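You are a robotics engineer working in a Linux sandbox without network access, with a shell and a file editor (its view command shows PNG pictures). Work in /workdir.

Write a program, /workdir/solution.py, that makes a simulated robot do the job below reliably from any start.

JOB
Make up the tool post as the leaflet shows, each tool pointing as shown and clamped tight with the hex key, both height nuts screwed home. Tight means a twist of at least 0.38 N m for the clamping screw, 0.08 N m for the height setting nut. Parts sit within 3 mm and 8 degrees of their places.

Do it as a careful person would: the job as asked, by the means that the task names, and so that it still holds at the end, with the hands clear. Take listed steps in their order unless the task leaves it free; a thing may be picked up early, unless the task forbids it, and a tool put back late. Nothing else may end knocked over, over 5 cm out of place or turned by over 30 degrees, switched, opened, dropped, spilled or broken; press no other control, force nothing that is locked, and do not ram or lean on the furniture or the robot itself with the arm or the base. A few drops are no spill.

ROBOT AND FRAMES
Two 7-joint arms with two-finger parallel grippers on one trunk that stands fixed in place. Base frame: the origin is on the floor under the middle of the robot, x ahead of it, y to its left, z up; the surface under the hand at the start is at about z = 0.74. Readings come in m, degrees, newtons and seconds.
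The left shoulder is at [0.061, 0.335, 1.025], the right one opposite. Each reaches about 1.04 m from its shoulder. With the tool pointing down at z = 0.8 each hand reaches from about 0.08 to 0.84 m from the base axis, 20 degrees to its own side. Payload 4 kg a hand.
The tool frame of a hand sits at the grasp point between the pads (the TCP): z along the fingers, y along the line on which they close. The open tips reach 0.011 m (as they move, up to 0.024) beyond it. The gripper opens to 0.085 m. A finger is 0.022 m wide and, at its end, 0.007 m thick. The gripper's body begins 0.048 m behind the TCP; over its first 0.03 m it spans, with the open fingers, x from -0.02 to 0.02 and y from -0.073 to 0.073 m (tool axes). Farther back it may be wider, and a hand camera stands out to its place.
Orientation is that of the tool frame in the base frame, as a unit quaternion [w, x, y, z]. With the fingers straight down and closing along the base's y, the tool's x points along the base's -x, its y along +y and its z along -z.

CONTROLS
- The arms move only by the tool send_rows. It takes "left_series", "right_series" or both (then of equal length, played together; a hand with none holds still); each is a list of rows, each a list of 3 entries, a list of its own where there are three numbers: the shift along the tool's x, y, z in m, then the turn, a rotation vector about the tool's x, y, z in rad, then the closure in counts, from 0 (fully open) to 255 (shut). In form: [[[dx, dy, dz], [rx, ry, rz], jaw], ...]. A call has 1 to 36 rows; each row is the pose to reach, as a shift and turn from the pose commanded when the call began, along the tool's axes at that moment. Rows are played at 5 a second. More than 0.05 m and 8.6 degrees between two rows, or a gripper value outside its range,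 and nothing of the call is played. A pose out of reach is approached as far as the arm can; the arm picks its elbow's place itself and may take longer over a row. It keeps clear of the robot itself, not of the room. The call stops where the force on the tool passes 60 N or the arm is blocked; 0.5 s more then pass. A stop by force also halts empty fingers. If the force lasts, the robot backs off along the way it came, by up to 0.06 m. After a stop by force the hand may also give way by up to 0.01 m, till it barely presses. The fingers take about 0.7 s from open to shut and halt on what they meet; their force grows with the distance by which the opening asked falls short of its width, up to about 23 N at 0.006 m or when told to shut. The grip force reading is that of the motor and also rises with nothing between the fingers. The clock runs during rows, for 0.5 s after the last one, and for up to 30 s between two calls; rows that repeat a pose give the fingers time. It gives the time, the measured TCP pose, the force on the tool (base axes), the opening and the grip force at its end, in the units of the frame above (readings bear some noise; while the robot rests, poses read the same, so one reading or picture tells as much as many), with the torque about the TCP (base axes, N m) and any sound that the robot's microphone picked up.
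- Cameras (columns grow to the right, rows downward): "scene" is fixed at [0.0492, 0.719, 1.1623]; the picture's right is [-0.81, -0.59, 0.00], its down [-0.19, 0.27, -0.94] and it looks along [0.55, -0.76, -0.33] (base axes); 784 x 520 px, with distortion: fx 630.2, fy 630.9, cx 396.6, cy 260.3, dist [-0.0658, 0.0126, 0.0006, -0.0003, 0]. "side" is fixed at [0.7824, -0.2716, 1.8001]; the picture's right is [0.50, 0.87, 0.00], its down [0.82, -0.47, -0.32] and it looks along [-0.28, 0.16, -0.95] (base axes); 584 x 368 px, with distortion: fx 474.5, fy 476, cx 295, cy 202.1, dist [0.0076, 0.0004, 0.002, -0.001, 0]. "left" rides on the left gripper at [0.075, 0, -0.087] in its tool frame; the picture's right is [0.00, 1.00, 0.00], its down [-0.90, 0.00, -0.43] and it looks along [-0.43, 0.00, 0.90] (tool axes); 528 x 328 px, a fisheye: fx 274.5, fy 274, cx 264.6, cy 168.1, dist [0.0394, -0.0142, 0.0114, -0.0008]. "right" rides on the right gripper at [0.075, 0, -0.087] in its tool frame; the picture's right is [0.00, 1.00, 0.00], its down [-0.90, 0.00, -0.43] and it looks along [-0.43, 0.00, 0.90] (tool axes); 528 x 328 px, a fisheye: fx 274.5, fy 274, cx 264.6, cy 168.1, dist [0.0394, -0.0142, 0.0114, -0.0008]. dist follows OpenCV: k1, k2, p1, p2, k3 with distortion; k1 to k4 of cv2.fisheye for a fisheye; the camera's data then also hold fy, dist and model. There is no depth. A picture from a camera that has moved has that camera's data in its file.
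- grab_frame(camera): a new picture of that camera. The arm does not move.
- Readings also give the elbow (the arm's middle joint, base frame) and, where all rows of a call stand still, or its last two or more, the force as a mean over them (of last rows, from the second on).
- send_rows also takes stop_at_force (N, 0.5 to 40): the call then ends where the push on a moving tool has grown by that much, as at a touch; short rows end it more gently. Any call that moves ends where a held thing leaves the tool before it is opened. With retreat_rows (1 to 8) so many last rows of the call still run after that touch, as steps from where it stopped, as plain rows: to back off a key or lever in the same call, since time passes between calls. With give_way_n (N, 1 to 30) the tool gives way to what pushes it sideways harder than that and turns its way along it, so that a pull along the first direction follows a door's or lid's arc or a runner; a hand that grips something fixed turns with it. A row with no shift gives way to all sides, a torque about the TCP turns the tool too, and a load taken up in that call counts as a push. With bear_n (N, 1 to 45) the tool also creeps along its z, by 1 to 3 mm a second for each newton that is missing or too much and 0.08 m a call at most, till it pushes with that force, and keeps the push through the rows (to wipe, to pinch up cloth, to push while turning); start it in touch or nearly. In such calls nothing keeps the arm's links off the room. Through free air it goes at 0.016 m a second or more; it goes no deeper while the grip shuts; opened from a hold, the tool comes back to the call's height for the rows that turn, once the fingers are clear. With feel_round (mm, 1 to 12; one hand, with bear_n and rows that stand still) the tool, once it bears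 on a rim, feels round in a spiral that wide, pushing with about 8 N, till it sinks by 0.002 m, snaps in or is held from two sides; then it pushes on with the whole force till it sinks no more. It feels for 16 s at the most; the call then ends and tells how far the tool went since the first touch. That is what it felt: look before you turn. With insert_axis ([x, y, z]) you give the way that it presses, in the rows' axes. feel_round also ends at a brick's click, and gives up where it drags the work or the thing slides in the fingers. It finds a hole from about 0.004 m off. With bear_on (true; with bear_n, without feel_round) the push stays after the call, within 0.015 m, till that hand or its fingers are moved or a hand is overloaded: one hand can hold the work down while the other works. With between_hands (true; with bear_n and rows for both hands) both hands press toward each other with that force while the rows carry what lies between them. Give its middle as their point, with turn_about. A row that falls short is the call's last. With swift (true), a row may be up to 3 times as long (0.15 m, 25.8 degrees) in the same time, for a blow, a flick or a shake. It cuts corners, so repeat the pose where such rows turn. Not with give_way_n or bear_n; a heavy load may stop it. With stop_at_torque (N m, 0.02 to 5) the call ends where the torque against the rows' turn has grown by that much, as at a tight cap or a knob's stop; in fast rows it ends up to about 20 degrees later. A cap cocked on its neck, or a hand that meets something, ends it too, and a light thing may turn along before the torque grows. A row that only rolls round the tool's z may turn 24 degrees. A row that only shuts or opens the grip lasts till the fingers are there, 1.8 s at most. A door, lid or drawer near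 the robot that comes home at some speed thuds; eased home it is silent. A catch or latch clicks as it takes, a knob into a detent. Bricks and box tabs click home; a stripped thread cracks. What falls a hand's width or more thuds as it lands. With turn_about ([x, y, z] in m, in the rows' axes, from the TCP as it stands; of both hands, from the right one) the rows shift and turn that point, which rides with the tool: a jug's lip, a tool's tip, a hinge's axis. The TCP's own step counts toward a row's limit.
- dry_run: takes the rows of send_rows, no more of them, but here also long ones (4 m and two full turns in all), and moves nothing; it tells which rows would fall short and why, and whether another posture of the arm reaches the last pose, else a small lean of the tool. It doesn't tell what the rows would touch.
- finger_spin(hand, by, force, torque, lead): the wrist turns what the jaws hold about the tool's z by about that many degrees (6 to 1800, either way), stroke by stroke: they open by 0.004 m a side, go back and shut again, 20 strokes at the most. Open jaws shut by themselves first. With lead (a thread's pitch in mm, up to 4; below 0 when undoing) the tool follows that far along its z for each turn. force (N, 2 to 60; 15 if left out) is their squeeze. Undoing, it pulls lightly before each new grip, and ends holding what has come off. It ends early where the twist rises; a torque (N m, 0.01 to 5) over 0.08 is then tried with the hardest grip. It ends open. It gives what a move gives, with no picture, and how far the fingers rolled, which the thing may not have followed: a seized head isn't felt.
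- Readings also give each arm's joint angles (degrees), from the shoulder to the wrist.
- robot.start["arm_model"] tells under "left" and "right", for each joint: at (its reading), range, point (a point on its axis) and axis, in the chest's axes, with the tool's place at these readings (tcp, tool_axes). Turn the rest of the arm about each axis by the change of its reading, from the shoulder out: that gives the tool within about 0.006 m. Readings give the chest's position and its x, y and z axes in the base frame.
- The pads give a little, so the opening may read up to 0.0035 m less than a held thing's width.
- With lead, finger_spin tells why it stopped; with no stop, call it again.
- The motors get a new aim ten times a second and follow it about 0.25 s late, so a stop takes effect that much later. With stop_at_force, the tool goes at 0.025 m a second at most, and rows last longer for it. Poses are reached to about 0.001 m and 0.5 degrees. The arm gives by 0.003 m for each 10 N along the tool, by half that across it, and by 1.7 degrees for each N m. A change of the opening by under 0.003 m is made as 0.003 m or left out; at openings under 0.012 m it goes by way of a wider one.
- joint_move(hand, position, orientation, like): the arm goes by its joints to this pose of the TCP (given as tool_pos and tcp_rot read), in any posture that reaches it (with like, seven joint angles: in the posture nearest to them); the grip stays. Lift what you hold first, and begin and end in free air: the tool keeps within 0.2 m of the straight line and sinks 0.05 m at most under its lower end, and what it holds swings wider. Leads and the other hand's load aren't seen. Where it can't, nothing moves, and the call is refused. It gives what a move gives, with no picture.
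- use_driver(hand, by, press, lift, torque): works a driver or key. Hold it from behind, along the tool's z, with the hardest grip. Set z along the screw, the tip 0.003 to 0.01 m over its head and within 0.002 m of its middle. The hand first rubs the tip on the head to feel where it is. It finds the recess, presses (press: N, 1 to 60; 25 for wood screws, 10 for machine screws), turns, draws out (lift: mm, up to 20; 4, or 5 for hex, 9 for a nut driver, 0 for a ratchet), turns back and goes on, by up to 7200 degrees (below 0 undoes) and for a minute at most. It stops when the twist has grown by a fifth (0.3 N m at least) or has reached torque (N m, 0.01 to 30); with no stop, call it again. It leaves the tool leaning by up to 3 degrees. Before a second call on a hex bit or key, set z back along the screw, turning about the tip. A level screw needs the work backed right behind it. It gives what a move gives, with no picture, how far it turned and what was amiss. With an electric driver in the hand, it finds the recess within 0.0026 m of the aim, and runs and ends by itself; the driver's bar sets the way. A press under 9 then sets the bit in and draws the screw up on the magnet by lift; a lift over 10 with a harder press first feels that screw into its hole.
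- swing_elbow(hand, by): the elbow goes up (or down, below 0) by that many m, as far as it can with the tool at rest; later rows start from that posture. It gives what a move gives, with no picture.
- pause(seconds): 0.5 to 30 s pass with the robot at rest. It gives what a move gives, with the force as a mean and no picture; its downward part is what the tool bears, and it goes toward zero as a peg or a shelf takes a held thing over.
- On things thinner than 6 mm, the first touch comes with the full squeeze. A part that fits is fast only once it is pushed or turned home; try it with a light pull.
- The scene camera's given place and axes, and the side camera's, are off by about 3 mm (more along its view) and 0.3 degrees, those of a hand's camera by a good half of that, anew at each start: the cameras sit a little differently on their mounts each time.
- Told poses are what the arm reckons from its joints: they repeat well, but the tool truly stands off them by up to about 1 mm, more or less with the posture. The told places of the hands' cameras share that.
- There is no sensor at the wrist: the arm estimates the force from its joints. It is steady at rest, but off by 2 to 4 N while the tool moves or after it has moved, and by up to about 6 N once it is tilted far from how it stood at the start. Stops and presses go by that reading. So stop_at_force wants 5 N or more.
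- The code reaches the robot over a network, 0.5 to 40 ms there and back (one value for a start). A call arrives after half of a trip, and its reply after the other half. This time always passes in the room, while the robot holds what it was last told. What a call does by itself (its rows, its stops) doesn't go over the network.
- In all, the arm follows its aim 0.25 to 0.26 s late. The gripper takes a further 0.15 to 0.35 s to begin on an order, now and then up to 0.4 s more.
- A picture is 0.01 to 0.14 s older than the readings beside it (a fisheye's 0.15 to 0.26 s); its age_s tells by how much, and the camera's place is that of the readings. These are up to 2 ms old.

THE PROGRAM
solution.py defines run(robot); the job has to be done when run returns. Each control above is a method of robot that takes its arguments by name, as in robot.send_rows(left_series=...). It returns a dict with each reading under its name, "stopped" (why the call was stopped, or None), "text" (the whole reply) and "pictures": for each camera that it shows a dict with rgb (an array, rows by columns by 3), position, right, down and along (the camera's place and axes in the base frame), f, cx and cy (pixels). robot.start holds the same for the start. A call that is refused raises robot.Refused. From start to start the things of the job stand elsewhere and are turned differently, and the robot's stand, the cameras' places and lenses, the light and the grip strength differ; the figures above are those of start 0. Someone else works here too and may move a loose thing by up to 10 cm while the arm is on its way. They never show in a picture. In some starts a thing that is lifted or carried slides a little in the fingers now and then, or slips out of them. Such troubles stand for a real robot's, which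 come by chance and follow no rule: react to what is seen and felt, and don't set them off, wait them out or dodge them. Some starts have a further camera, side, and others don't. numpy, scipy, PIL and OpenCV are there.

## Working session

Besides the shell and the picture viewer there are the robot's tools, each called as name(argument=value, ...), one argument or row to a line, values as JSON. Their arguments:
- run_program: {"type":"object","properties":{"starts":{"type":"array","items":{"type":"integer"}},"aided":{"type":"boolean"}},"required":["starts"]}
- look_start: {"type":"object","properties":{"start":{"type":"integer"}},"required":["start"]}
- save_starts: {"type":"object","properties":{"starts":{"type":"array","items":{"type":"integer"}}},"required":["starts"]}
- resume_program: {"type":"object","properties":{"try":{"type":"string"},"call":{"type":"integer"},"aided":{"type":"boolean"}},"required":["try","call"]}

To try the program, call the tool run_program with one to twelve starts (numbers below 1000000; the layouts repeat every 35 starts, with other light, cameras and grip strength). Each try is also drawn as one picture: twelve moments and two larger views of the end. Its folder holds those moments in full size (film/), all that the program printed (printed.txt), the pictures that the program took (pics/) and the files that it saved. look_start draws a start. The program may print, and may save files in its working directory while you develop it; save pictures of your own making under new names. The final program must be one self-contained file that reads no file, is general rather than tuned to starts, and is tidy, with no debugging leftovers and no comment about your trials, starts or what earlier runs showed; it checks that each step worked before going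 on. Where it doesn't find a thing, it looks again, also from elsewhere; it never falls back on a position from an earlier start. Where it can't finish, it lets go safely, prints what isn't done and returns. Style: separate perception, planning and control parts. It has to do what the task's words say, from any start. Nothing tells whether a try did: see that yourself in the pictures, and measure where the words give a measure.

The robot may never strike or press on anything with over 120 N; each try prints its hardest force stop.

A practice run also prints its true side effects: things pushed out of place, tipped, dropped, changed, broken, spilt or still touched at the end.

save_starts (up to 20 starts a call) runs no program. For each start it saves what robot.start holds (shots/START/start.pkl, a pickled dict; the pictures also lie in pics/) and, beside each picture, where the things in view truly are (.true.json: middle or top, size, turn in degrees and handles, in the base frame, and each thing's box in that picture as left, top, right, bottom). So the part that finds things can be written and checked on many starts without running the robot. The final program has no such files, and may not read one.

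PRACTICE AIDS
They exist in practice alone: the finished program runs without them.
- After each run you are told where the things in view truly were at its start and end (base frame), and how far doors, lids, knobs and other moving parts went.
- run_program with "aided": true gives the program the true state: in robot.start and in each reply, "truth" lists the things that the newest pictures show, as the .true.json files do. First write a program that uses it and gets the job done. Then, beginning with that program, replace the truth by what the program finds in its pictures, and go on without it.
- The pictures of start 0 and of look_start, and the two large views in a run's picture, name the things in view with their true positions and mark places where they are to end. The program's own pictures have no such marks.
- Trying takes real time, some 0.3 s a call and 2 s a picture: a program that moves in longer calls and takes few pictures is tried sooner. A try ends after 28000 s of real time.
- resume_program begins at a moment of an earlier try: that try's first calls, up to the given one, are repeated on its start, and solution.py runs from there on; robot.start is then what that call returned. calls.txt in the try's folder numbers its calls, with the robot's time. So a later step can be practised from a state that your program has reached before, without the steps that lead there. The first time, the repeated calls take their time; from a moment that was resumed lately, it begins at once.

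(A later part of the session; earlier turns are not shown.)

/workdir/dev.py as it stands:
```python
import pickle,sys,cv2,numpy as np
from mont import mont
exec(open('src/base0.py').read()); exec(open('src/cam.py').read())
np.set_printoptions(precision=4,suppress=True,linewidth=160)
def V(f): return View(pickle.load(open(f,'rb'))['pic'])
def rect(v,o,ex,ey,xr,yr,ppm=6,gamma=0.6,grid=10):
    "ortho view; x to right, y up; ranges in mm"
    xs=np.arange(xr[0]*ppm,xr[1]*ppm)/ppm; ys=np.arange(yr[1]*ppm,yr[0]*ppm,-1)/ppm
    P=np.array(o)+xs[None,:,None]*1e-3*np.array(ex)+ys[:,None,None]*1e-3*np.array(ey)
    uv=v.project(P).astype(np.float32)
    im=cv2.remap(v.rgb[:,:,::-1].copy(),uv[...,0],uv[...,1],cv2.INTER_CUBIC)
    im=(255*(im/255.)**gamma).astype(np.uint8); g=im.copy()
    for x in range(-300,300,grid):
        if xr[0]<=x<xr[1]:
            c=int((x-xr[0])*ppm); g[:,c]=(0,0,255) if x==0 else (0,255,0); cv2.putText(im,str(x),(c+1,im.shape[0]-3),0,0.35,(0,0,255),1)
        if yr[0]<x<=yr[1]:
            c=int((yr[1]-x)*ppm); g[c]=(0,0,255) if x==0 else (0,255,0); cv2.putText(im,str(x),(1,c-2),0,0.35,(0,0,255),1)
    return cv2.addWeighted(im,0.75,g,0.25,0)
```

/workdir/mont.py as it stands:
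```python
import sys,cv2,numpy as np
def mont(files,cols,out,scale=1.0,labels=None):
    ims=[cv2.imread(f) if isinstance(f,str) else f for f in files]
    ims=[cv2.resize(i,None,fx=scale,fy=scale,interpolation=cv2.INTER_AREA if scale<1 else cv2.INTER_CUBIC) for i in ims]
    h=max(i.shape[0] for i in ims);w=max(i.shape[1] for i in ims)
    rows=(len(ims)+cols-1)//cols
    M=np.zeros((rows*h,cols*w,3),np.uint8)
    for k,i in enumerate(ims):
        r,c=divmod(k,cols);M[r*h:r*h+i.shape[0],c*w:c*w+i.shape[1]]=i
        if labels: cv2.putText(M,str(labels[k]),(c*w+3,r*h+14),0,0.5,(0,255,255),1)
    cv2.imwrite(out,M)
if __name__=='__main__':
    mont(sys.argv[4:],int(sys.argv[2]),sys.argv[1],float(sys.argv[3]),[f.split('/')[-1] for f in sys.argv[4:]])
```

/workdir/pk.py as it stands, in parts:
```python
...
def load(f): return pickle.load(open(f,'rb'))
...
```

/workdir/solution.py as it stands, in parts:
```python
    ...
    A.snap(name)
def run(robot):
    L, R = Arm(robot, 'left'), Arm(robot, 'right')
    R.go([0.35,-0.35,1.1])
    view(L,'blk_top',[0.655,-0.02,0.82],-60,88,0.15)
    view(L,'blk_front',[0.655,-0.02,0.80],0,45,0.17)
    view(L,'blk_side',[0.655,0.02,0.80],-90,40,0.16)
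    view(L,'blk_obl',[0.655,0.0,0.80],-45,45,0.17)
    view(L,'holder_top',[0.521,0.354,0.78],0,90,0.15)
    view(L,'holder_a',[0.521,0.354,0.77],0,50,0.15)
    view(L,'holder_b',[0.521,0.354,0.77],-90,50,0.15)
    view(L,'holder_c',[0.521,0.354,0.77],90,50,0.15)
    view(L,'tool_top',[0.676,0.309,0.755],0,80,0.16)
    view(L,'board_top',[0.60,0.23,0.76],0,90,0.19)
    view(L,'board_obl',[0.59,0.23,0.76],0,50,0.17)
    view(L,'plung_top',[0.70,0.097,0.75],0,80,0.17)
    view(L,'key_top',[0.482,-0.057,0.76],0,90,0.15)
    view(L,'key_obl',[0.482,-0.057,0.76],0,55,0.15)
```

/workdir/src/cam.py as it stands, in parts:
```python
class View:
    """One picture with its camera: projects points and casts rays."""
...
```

View /workdir/v/a.png

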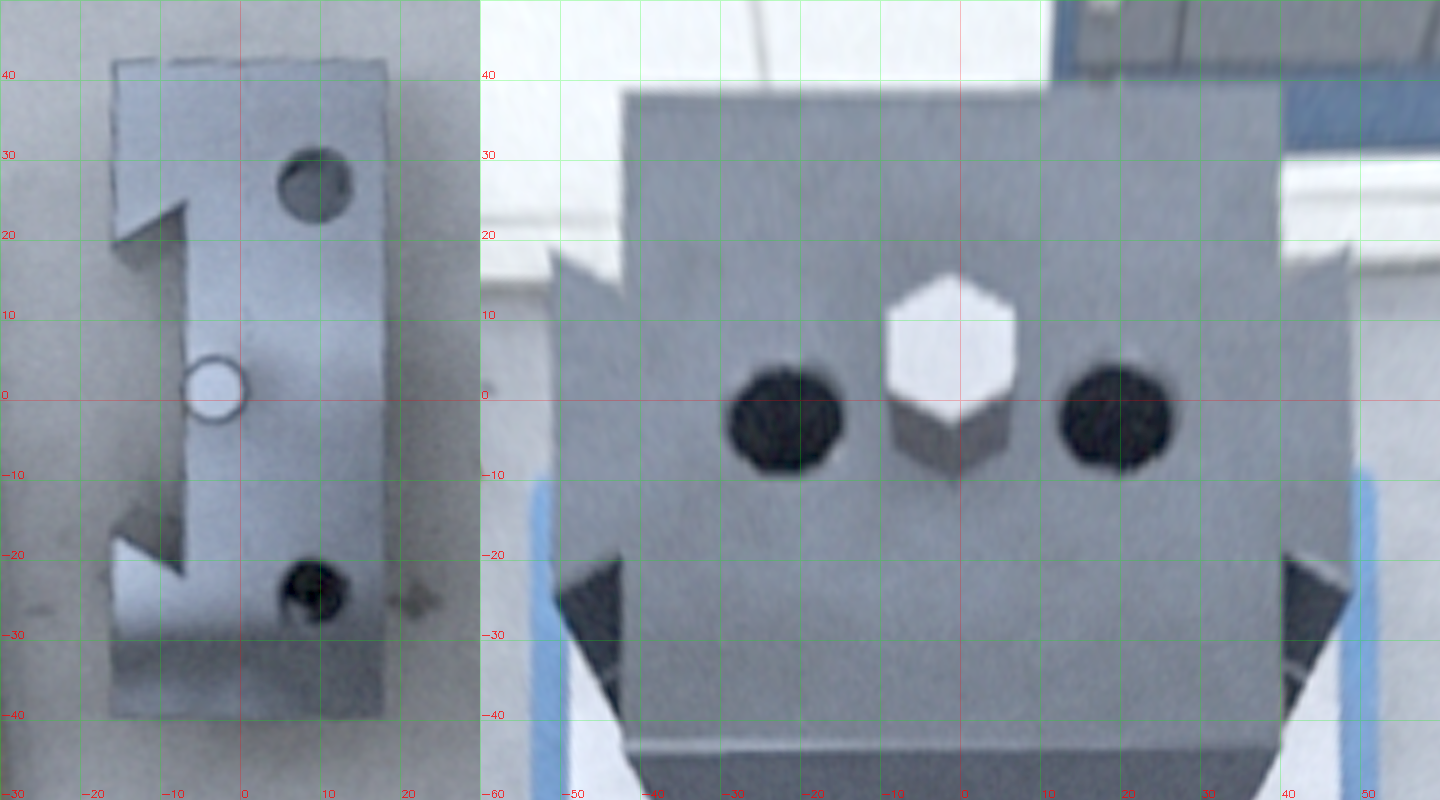

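```bash
cd /workdir; cat > src/base0.py <<'E'
import math, pickle, time
import numpy as np
import cv2
from scipy.spatial.transform import Rotation as Rot

def q2R(q):
    return Rot.from_quat([q[1], q[2], q[3], q[0]]).as_matrix()
def R2q(R):
    x, y, z, w = Rot.from_matrix(R).as_quat()
    return [float(w), float(x), float(y), float(z)]
def rot(axis, deg):
    a = np.asarray(axis, float)
    return Rot.from_rotvec(a / np.linalg.norm(a) * math.radians(deg)).as_matrix()
X, Y, Z = np.eye(3)
DOWN = np.diag([-1.0, 1.0, -1.0])
def down(yaw=0, pitch=0):
    return rot(Z, yaw) @ rot(Y, -pitch) @ DOWN
def swing(a, b):
    c = np.cross(a, b); n = np.linalg.norm(c)
    return c / n * math.atan2(n, a @ b) if n > 1e-9 else np.zeros(3)
def extra(o): return [l for l in o['text'].split('\n') if not l.startswith(('left_','right_','chest','t:')) and 'joints allow' not in l]

class Arm:
    def __init__(s, robot, side):
        s.r, s.side = robot, side
        s.take(robot.start); s.jaw = 0
    def take(s, o):
        s.o = o
        s.p = np.array(o[s.side + '_tool_pos']); s.R = q2R(o[s.side + '_tcp_rot'])
        s.F = np.array(o[s.side + '_force']); s.M = np.array(o[s.side + '_moment']); s.w = o[s.side + '_width']
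        s.q = np.array(o[s.side + '_joint angles'])
        if extra(o): print('  #', extra(o))
    def rows(s, poses):
        return [[[float(v) for v in s.R.T @ (p - s.p)], [float(v) for v in Rot.from_matrix(s.R.T @ R).as_rotvec()], int(j)] for p, R, j in poses]
    def play(s, poses, **kw):
        o = s.r.send_rows(**{s.side + '_series': s.rows(poses)}, **kw)
        s.take(o); s.jaw = poses[-1][2]
        return o
    def twist(s, R):
        "yaw of a down-ish pose, unwrapped for this arm"
        R0 = Rot.from_rotvec(swing(R[:, 2], -Z)).as_matrix() @ R
        a = math.degrees(math.atan2(-R0[1, 0], -R0[0, 0])); mid = 140 if s.side == 'left' else -140
        return (a - mid + 180) % 360 - 180 + mid
    def line(s, p, R, step=0.04, astep=8, jaw=None):
        y0, y1 = s.twist(s.R), s.twist(R)
        if abs(y1-y0) > 345: y1 = y0 + (y1-y0+180)%360-180
        s0, s1 = swing(-Z, s.R[:, 2]), swing(-Z, R[:, 2])
        n = max(1, math.ceil(np.linalg.norm(p - s.p) / step), math.ceil(math.hypot(y1 - y0, math.degrees(np.linalg.norm(s1 - s0))) * 1.15 / astep))
        return [(s.p + (p - s.p) * t, Rot.from_rotvec(s0 + (s1 - s0) * t).as_matrix() @ down(y0 + (y1 - y0) * t), s.jaw if jaw is None else jaw) for t in np.arange(1, n + 1) / n]
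    def go(s, p=None, R=None, step=0.04, astep=8, jaw=None, hold=0, **kw):
        p = s.p if p is None else np.array(p, float); R = s.R if R is None else R
        P = s.line(p, R, step, astep, jaw)
        P += [P[-1]] * hold
        for i in range(0, len(P), 36):
            o = s.play(P[i:i + 36], **kw)
            if o['stopped']: print('STOP', o['stopped']); break
        return o
    def grip(s, jaw, n=1):
        return s.play([(s.p, s.R, jaw)] * n)
    def cam_pose(s, target, along, dist, up):
        a = np.array(along, float); a /= np.linalg.norm(a)
        d = -np.array(up, float); d -= a * (d @ a); d /= np.linalg.norm(d)
        Rc = np.c_[np.cross(d, a), d, a]
        Rt = np.array([[0, 1, 0], [-0.903, 0, -0.43], [-0.43, 0, 0.903]]).T
        u, _, vt = np.linalg.svd(Rc @ Rt.T); R = u @ vt
        return np.array(target) - a * dist - R @ np.array([0.075, 0, -0.087]), R
    def snap(s, name=None, other=None):
        o = s.r.grab_frame(camera=s.side)
        pic = o['pictures'][s.side]
        if name: pickle.dump({'pic': pic, 'o': {k: v for k, v in o.items() if k != 'pictures'}, 'side': s.side}, open(name + '.pkl', 'wb'))
        return pic
def view(A, name, tgt, az, el, dist, zs=0.90):
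    "camera looks toward azimuth az, pitched down el"
    a = rot(Z, az) @ np.array([math.cos(math.radians(el)), 0, -math.sin(math.radians(el))])
    up = -(rot(Z, az) @ np.array([math.sin(math.radians(el)), 0, math.cos(math.radians(el))]))
    p, R = A.cam_pose(tgt, a, dist, up)
    if np.linalg.norm(p-A.p)>0.06 or abs(A.twist(R)-A.twist(A.R))>20:
        A.go([A.p[0],A.p[1],max(A.p[2],zs)]); A.go([p[0],p[1],max(p[2],zs)], R)
    A.go(p, R, hold=2)
    A.snap(name)
E
cat > exp.py <<'E'
def run(robot):
    L, R = Arm(robot, 'left'), Arm(robot, 'right')
    R.go([0.35,-0.35,1.1])
    t=time.time()
    o=robot.dry_run(left_series=L.rows([(np.array([0.65,0,0.85]),down(90),0),(np.array([0.9,0,0.85]),down(90),0),(np.array([0.65,0,0.85]),down(-80),0)])); print(o.keys(), o['text'], time.time()-t)
    o=robot.dry_run(left_series=L.rows([(np.array([0.65,0,0.85]),down(90),0)])); print(o['text'])
    B=[0.655,-0.02,0.80]
    for az,el,d in [(20,70,0.18),(90,65,0.18),(140,60,0.18),(200,60,0.18),(270,65,0.18),(270,25,0.19),(270,45,0.17),(20,25,0.19)]:
        view(L,f'blk_{az}_{el}',B,az,el,d); print(L.q, L.o['left_elbow'])
    view(L,'tool_a',[0.676,0.309,0.755],245,85,0.15)
    view(L,'tool_b',[0.676,0.309,0.755],335,50,0.15)
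    view(L,'tool_c',[0.70,0.35,0.755],245,45,0.15)
    view(L,'board_a',[0.605,0.225,0.755],90,80,0.24)
    view(L,'board_b',[0.59,0.225,0.76],0,35,0.17)
    view(L,'hold_a',[0.521,0.354,0.765],265,25,0.17)
    view(L,'hold_b',[0.521,0.354,0.765],0,30,0.17)
    view(L,'screw_a',[0.612,0.281,0.754],200,75,0.155)
    L.go([0.5,0.12,1.0],down(90))
    p=L.p.copy()
    for k in range(6):
        L.go(L.p+[0.0003,0,-0.0003]); print(np.round((L.p-p)*1000,1),L.F,L.M)
    view(R,'nut_a',[0.485,-0.386,0.755],0,28,0.17)
    view(R,'sp_a',[0.452,-0.312,0.762],0,28,0.17)
    R.go([0.4,-0.3,1.0],down(-90))
    L.go([0.5,0.05,1.0],down(90))
    for j in [0,64,128,160,190,210,225,240,255]:
        L.grip(j); print(j,L.w,L.o['left_grasp_force'])
        if j in (0,128,210,255): L.snap(f'own{j}')
    L.grip(190)
    view(R,'grip_x',[0.5,0.05,1.05],-270,10,0.28,zs=0)
    L.go(None,down(0)); R.snap('grip_y')
E
cat src/base0.py exp.py > solution.py; sed -i 's/^def run(robot):/def run(robot):/' solution.py
```

```text
(no output)
```

run_program(
  starts=[0],
)

```text
start 0: the program ran to its end; ended at 166 s after 105 calls; force stops 0; side effects: none; picture: runs/006_start0/film.png
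truly, at the start (base frame, m): locking plunger middle [0.632, -0.467, 0.748], turned -72.0 degrees; cam spindle middle [0.452, -0.312, 0.762], turned 132.0 degrees; spare tool holder middle [0.464, -0.202, 0.773], turned 150.0 degrees; spare turning tool middle [0.689, -0.305, 0.755], turned 101.0 degrees; locking plunger middle [0.728, 0.095, 0.748], turned -130.0 degrees; cam spindle middle [0.58, 0.175, 0.773], turned -90.0 degrees; spare tool holder middle [0.521, 0.354, 0.768], turned 85.0 degrees; spare turning tool middle [0.676, 0.309, 0.755], turned 155.0 degrees; clamping screw middle [0.582, -0.258, 0.765], turned -89.0 degrees; clamping screw middle [0.595, -0.309, 0.754], turned 133.0 degrees; height setting nut middle [0.485, -0.386, 0.755], turned 1.0 degrees; clamping screw middle [0.58, 0.23, 0.765], turned -90.0 degrees; clamping screw middle [0.612, 0.281, 0.754], turned -158.0 degrees; height setting nut middle [0.645, 0.1, 0.755], turned 53.0 degrees; large hex key middle [0.482, -0.057, 0.759], turned -95.0 degrees; second holder board middle [0.605, 0.225, 0.759], turned -90.0 degrees
truly, at the end (base frame, m): locking plunger middle [0.632, -0.467, 0.748], turned -72.0 degrees; cam spindle middle [0.452, -0.312, 0.762], turned 132.0 degrees; spare tool holder middle [0.464, -0.202, 0.773], turned 150.0 degrees; spare turning tool middle [0.689, -0.305, 0.755], turned 101.0 degrees; locking plunger middle [0.728, 0.095, 0.748], turned -130.0 degrees; cam spindle middle [0.58, 0.175, 0.773], turned -90.0 degrees; spare tool holder middle [0.521, 0.354, 0.768], turned 85.0 degrees; spare turning tool middle [0.676, 0.309, 0.755], turned 155.0 degrees; clamping screw middle [0.582, -0.258, 0.765], turned -89.0 degrees; clamping screw middle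 [0.595, -0.309, 0.754], turned 133.0 degrees; height setting nut middle [0.485, -0.386, 0.755], turned 1.0 degrees; clamping screw middle [0.58, 0.23, 0.765], turned -90.0 degrees; clamping screw middle [0.612, 0.281, 0.754], turned -158.0 degrees; height setting nut middle [0.645, 0.1, 0.755], turned 53.0 degrees; large hex key middle [0.482, -0.057, 0.759], turned -95.0 degrees; hex key rest middle [0.482, -0.057, 0.748], turned -95.0 degrees
dict_keys(['stopped', 'text', 'left hand would fall short', 'pictures']) left hand would fall short: row 2, 3 (row 2: joint 4 at its end (1 is at the shoulder); short by 0.195 m and 0.0 degrees; another posture of the arm reaches the last pose) 0.7218668460845947
every row is in reach
[ 27.5  73.6 -11.7   9.8   7.2 100.8 130.1] [0.4201, 0.149, 1.1449]
[29.  64.  -5.2 30.7  4.1 85.3 58.5] [0.393, 0.1509, 1.21]
  # ['left hand out of reach, approached as far as the arm can: row 7 (row 7: joint 4 at its end (1 is at the shoulder); short by 0.002 m and 6.0 degrees)']
[ 31.1  76.6  14.8   1.7 -13.7 105.8   9.3] [0.414, 0.1229, 1.1211]
  # ['left hand out of reach, approached as far as the arm can: row 1 (row 1: joint 4 at its end (1 is at the shoulder); short by 0.026 m and 0.0 degrees)']
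[ 29.9  71.1  14.   14.9 -16.9  97.7 -46.6] [0.4081, 0.1359, 1.16]
[  35.2   64.2   21.    31.   -18.6   87.  -114.4] [0.3739, 0.1161, 1.2062]
[  8.8  53.6  -0.5  69.9 -46.3  58.8 -73.3] [0.396, 0.284, 1.274]
[ 25.7  54.9  12.4  56.5 -31.6  66.  -96.6] [0.3728, 0.1849, 1.2659]
[47.4 49.8 -6.4 79.8 57.7 52.3 71.2] [0.281, 0.0969, 1.2968]
[ 0.1  0.1 -0.5] [ 1.3  1.1 -3.6] [-0.16  0.09  0.  ]
[ 0.1  0.1 -0.5] [ 1.3  1.1 -3.5] [-0.18  0.07 -0.01]
[ 0.8  0.9 -1.5] [ 1.1  1.6 -2.6] [-0.25  0.14 -0.02]
[ 0.7  0.8 -1.4] [ 1.1  1.6 -2.6] [-0.27  0.13 -0.01]
[ 1.5  0.  -1.4] [ 1.   1.5 -2.1] [-0.24  0.12 -0.07]
[ 1.6 -0.1 -2.3] [ 0.7  1.7 -2.2] [-0.24  0.07 -0.1 ]
  # ['right hand out of reach, approached as far as the arm can: row 2 (row 2: joint 4 at its end (1 is at the shoulder); short by 0.031 m and 0.0 degrees)']
  # ['right hand out of reach, approached as far as the arm can: row 2 (row 2: joint 4 at its end (1 is at the shoulder); short by 0.025 m and 0.0 degrees)']
  # ['right hand out of reach, approached as far as the arm can: row 1 (row 1: joint 4 at its end (1 is at the shoulder); short by 0.03 m and 1.0 degrees)']
0 0.0853 0.0
64 0.0645 0.0
128 0.0425 0.1
160 0.0325 0.1
190 0.0213 0.1
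210 0.0152 0.1
225 0.01 0.1
240 0.0045 0.0
255 0.0 18.6
```

```bash
cd /workdir; python3 - <<'E'
exec(open('dev.py').read())
d='runs/006_start0/'
def im(n,c=(slice(30,290),slice(110,420))):
    v=V(d+n+'.pkl'); return (255*(cv2.rotate(v.rgb[:,:,::-1][c],cv2.ROTATE_180)/255.)**0.65).astype(np.uint8)
N=['blk_270_25','blk_20_25','hold_a','hold_b','tool_a','tool_b','tool_c','board_b','nut_a']
mont([im(n) for n in N],3,'v/a.png',2.0,N)
N=['grip_x','grip_y','own0','own210']
mont([im(n,(slice(0,328),slice(0,528))) for n in N],2,'v/b.png',1.5,N)
E
```

```text
(no output)
```

View /workdir/v/a.png

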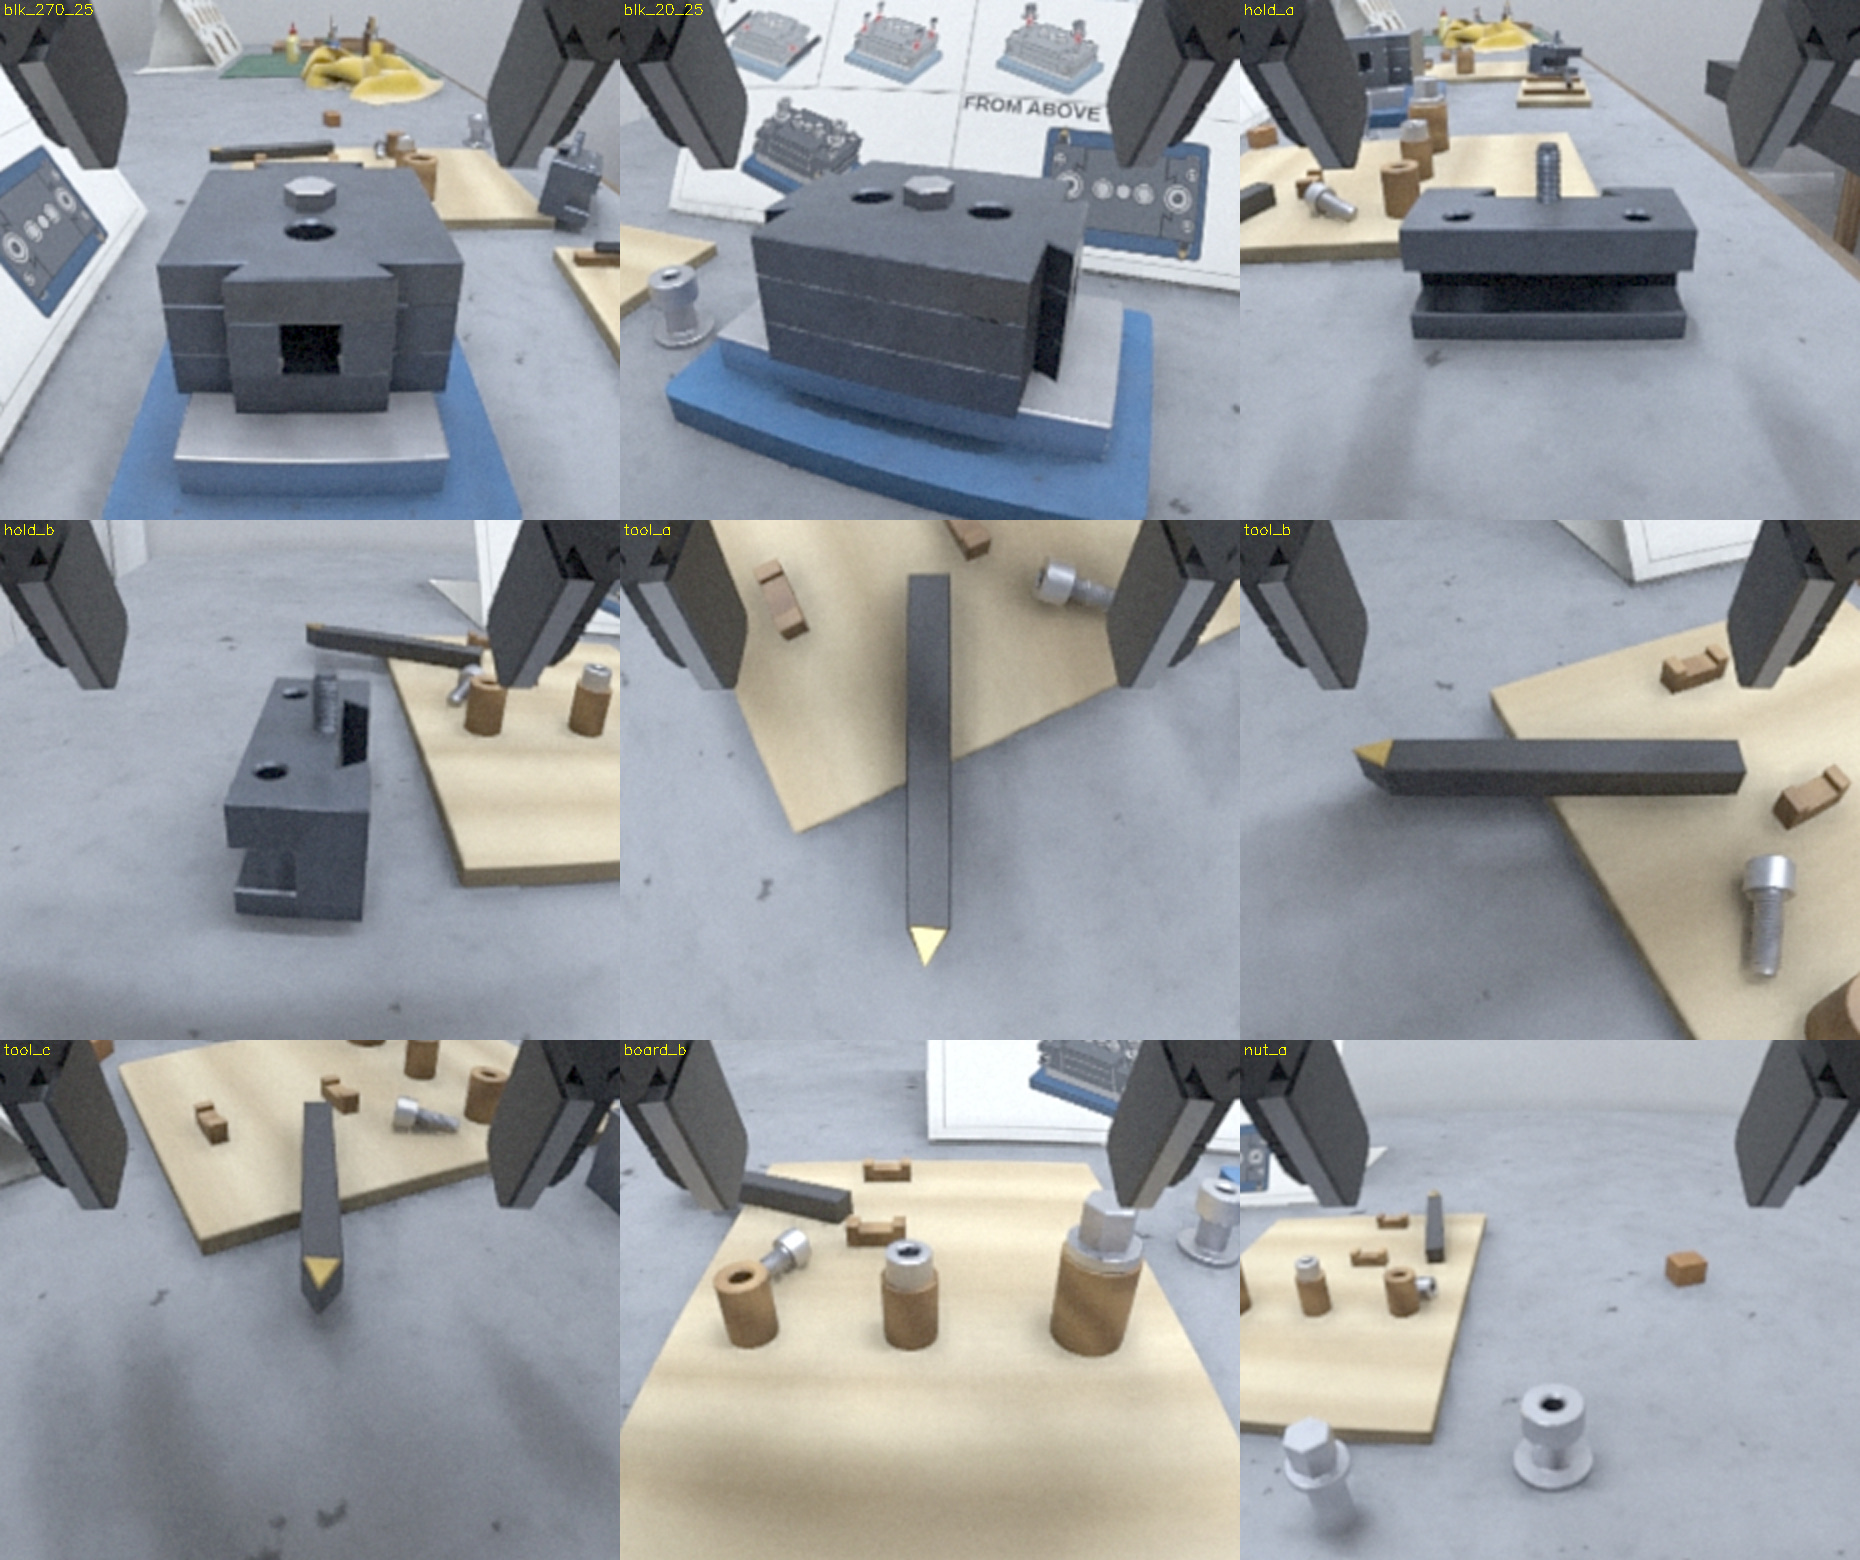

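View /workdir/v/b.png

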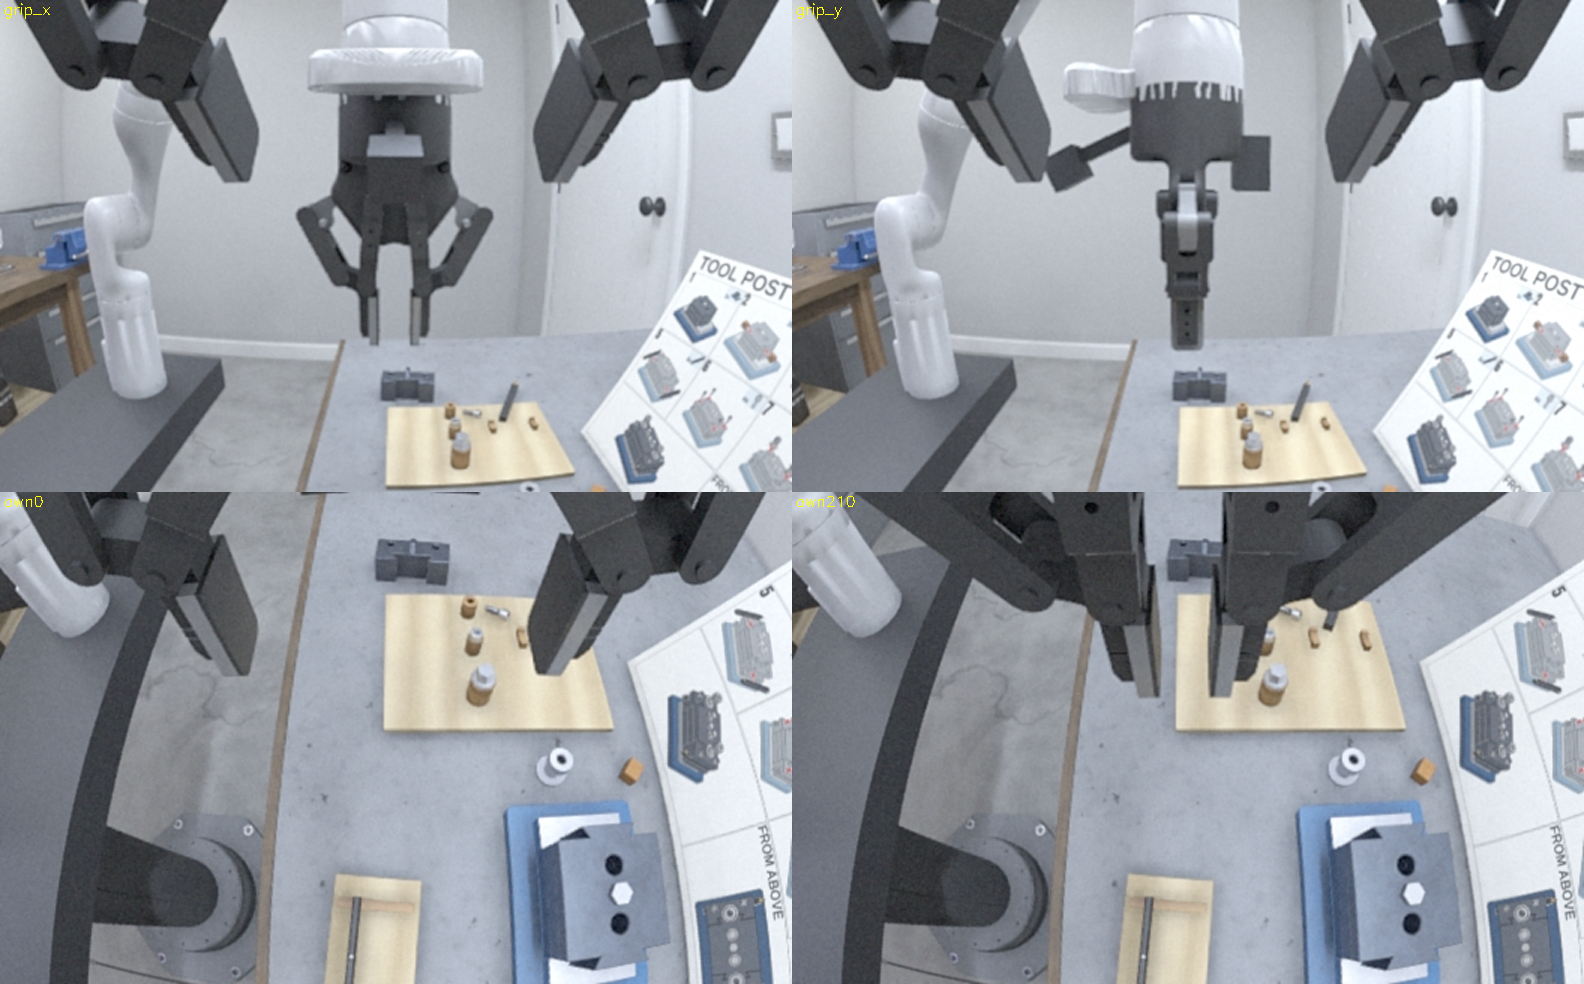

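```bash
cd /workdir; python3 - <<'E'
exec(open('dev.py').read())
d='runs/006_start0/'
R=rot(Z,85); H=np.array([0.521,0.354,0.74])
a=rect(V(d+'blk_270_25.pkl'),[0.655,-0.02+0.050,0.74],-X,Z,(-45,45),(0,90),6)
b=rect(V(d+'hold_a.pkl'),H+R@X*0.0175,R@Y,Z,(-48,48),(-5,60),6)
c=rect(V(d+'hold_b.pkl'),H+R@Y*0.042,-R@X,Z,(-25,25),(-5,60),6)
r1=np.hstack([a,np.vstack([np.hstack([b,c]),np.zeros((150,b.shape[1]+c.shape[1],3),np.uint8)])])
out=[]
for n,ax in(('grip_x',1),('grip_y',0)):
    D=pickle.load(open(d+n+'.pkl','rb'));o=D['o'];p=np.array(o['left_tool_pos']);Rr=q2R(o['left_tcp_rot'])
    out.append(rect(View(D['pic']),p,Rr[:,ax],-Rr[:,2],(-110,110) if ax==0 else (-80,80),(-30,180),3.5,0.5))
r2=np.hstack(out)
W=max(r1.shape[1],r2.shape[1])
cv2.imwrite('v/a.png',np.vstack([np.pad(r,((0,0),(0,W-r.shape[1]),(0,0))) for r in (r1,r2)]))
E
```

```text
Traceback (most recent call last):
  File "<stdin>", line 10, in <module>
KeyError: 'left_tool_pos'
```

View /workdir/v/a.png

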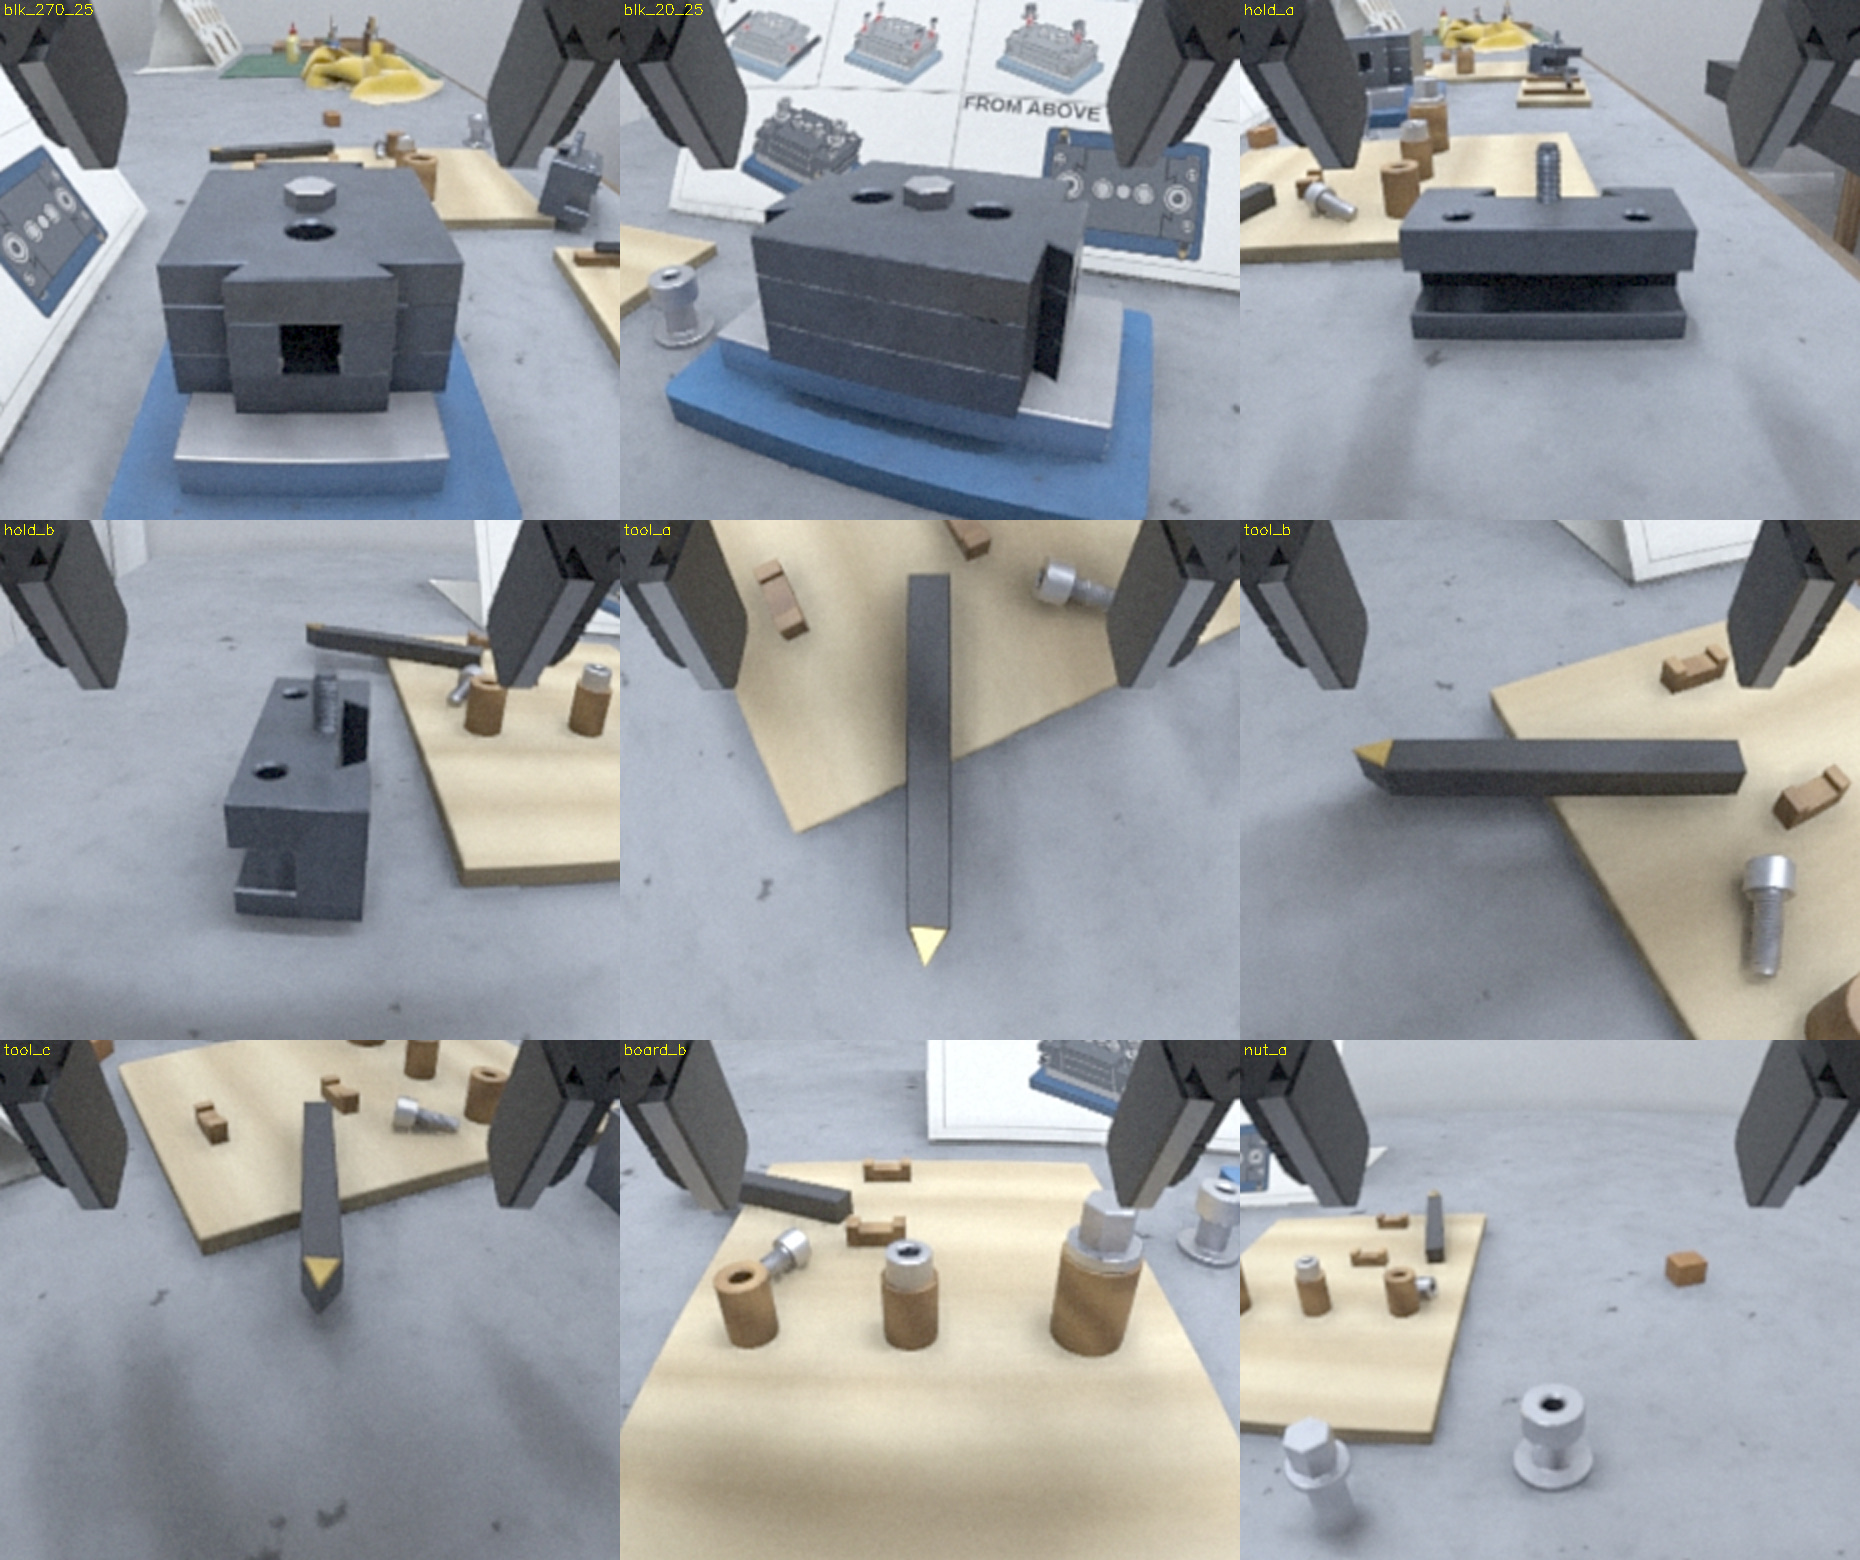

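```bash
cd /workdir; rm v/a.png; python3 - <<'E'
exec(open('dev.py').read())
d='runs/006_start0/'
R=rot(Z,85); H=np.array([0.521,0.354,0.74])
a=rect(V(d+'blk_270_25.pkl'),[0.655,-0.02+0.050,0.74],-X,Z,(-45,45),(0,90),6)
b=rect(V(d+'hold_a.pkl'),H+R@X*0.0175,R@Y,Z,(-48,48),(-5,60),6)
c=rect(V(d+'hold_b.pkl'),H+R@Y*0.042,-R@X,Z,(-25,25),(-5,60),6)
r1=np.hstack([a,np.vstack([np.hstack([b,c]),np.zeros((150,b.shape[1]+c.shape[1],3),np.uint8)])])
out=[]
for n,ax in(('grip_x',1),('grip_y',0)):
    D=pickle.load(open(d+n+'.pkl','rb'));o=D['o'];p=np.array([0.5,0.05,1.0]);Rr=down(90 if ax else 0)
    out.append(rect(View(D['pic']),p,Rr[:,ax],-Rr[:,2],(-110,110) if ax==0 else (-80,80),(-30,180),3.5,0.5))
print(o.keys())
r2=np.hstack(out)
W=max(r1.shape[1],r2.shape[1])
cv2.imwrite('v/a.png',np.vstack([np.pad(r,((0,0),(0,W-r.shape[1]),(0,0))) for r in (r1,r2)]))
E
sed -i "s/'o': {k: v for k, v in o.items() if k != 'pictures'}/'o': s.o/" src/base0.py
```

```text
dict_keys(['stopped', 'text', 'taken'])
```

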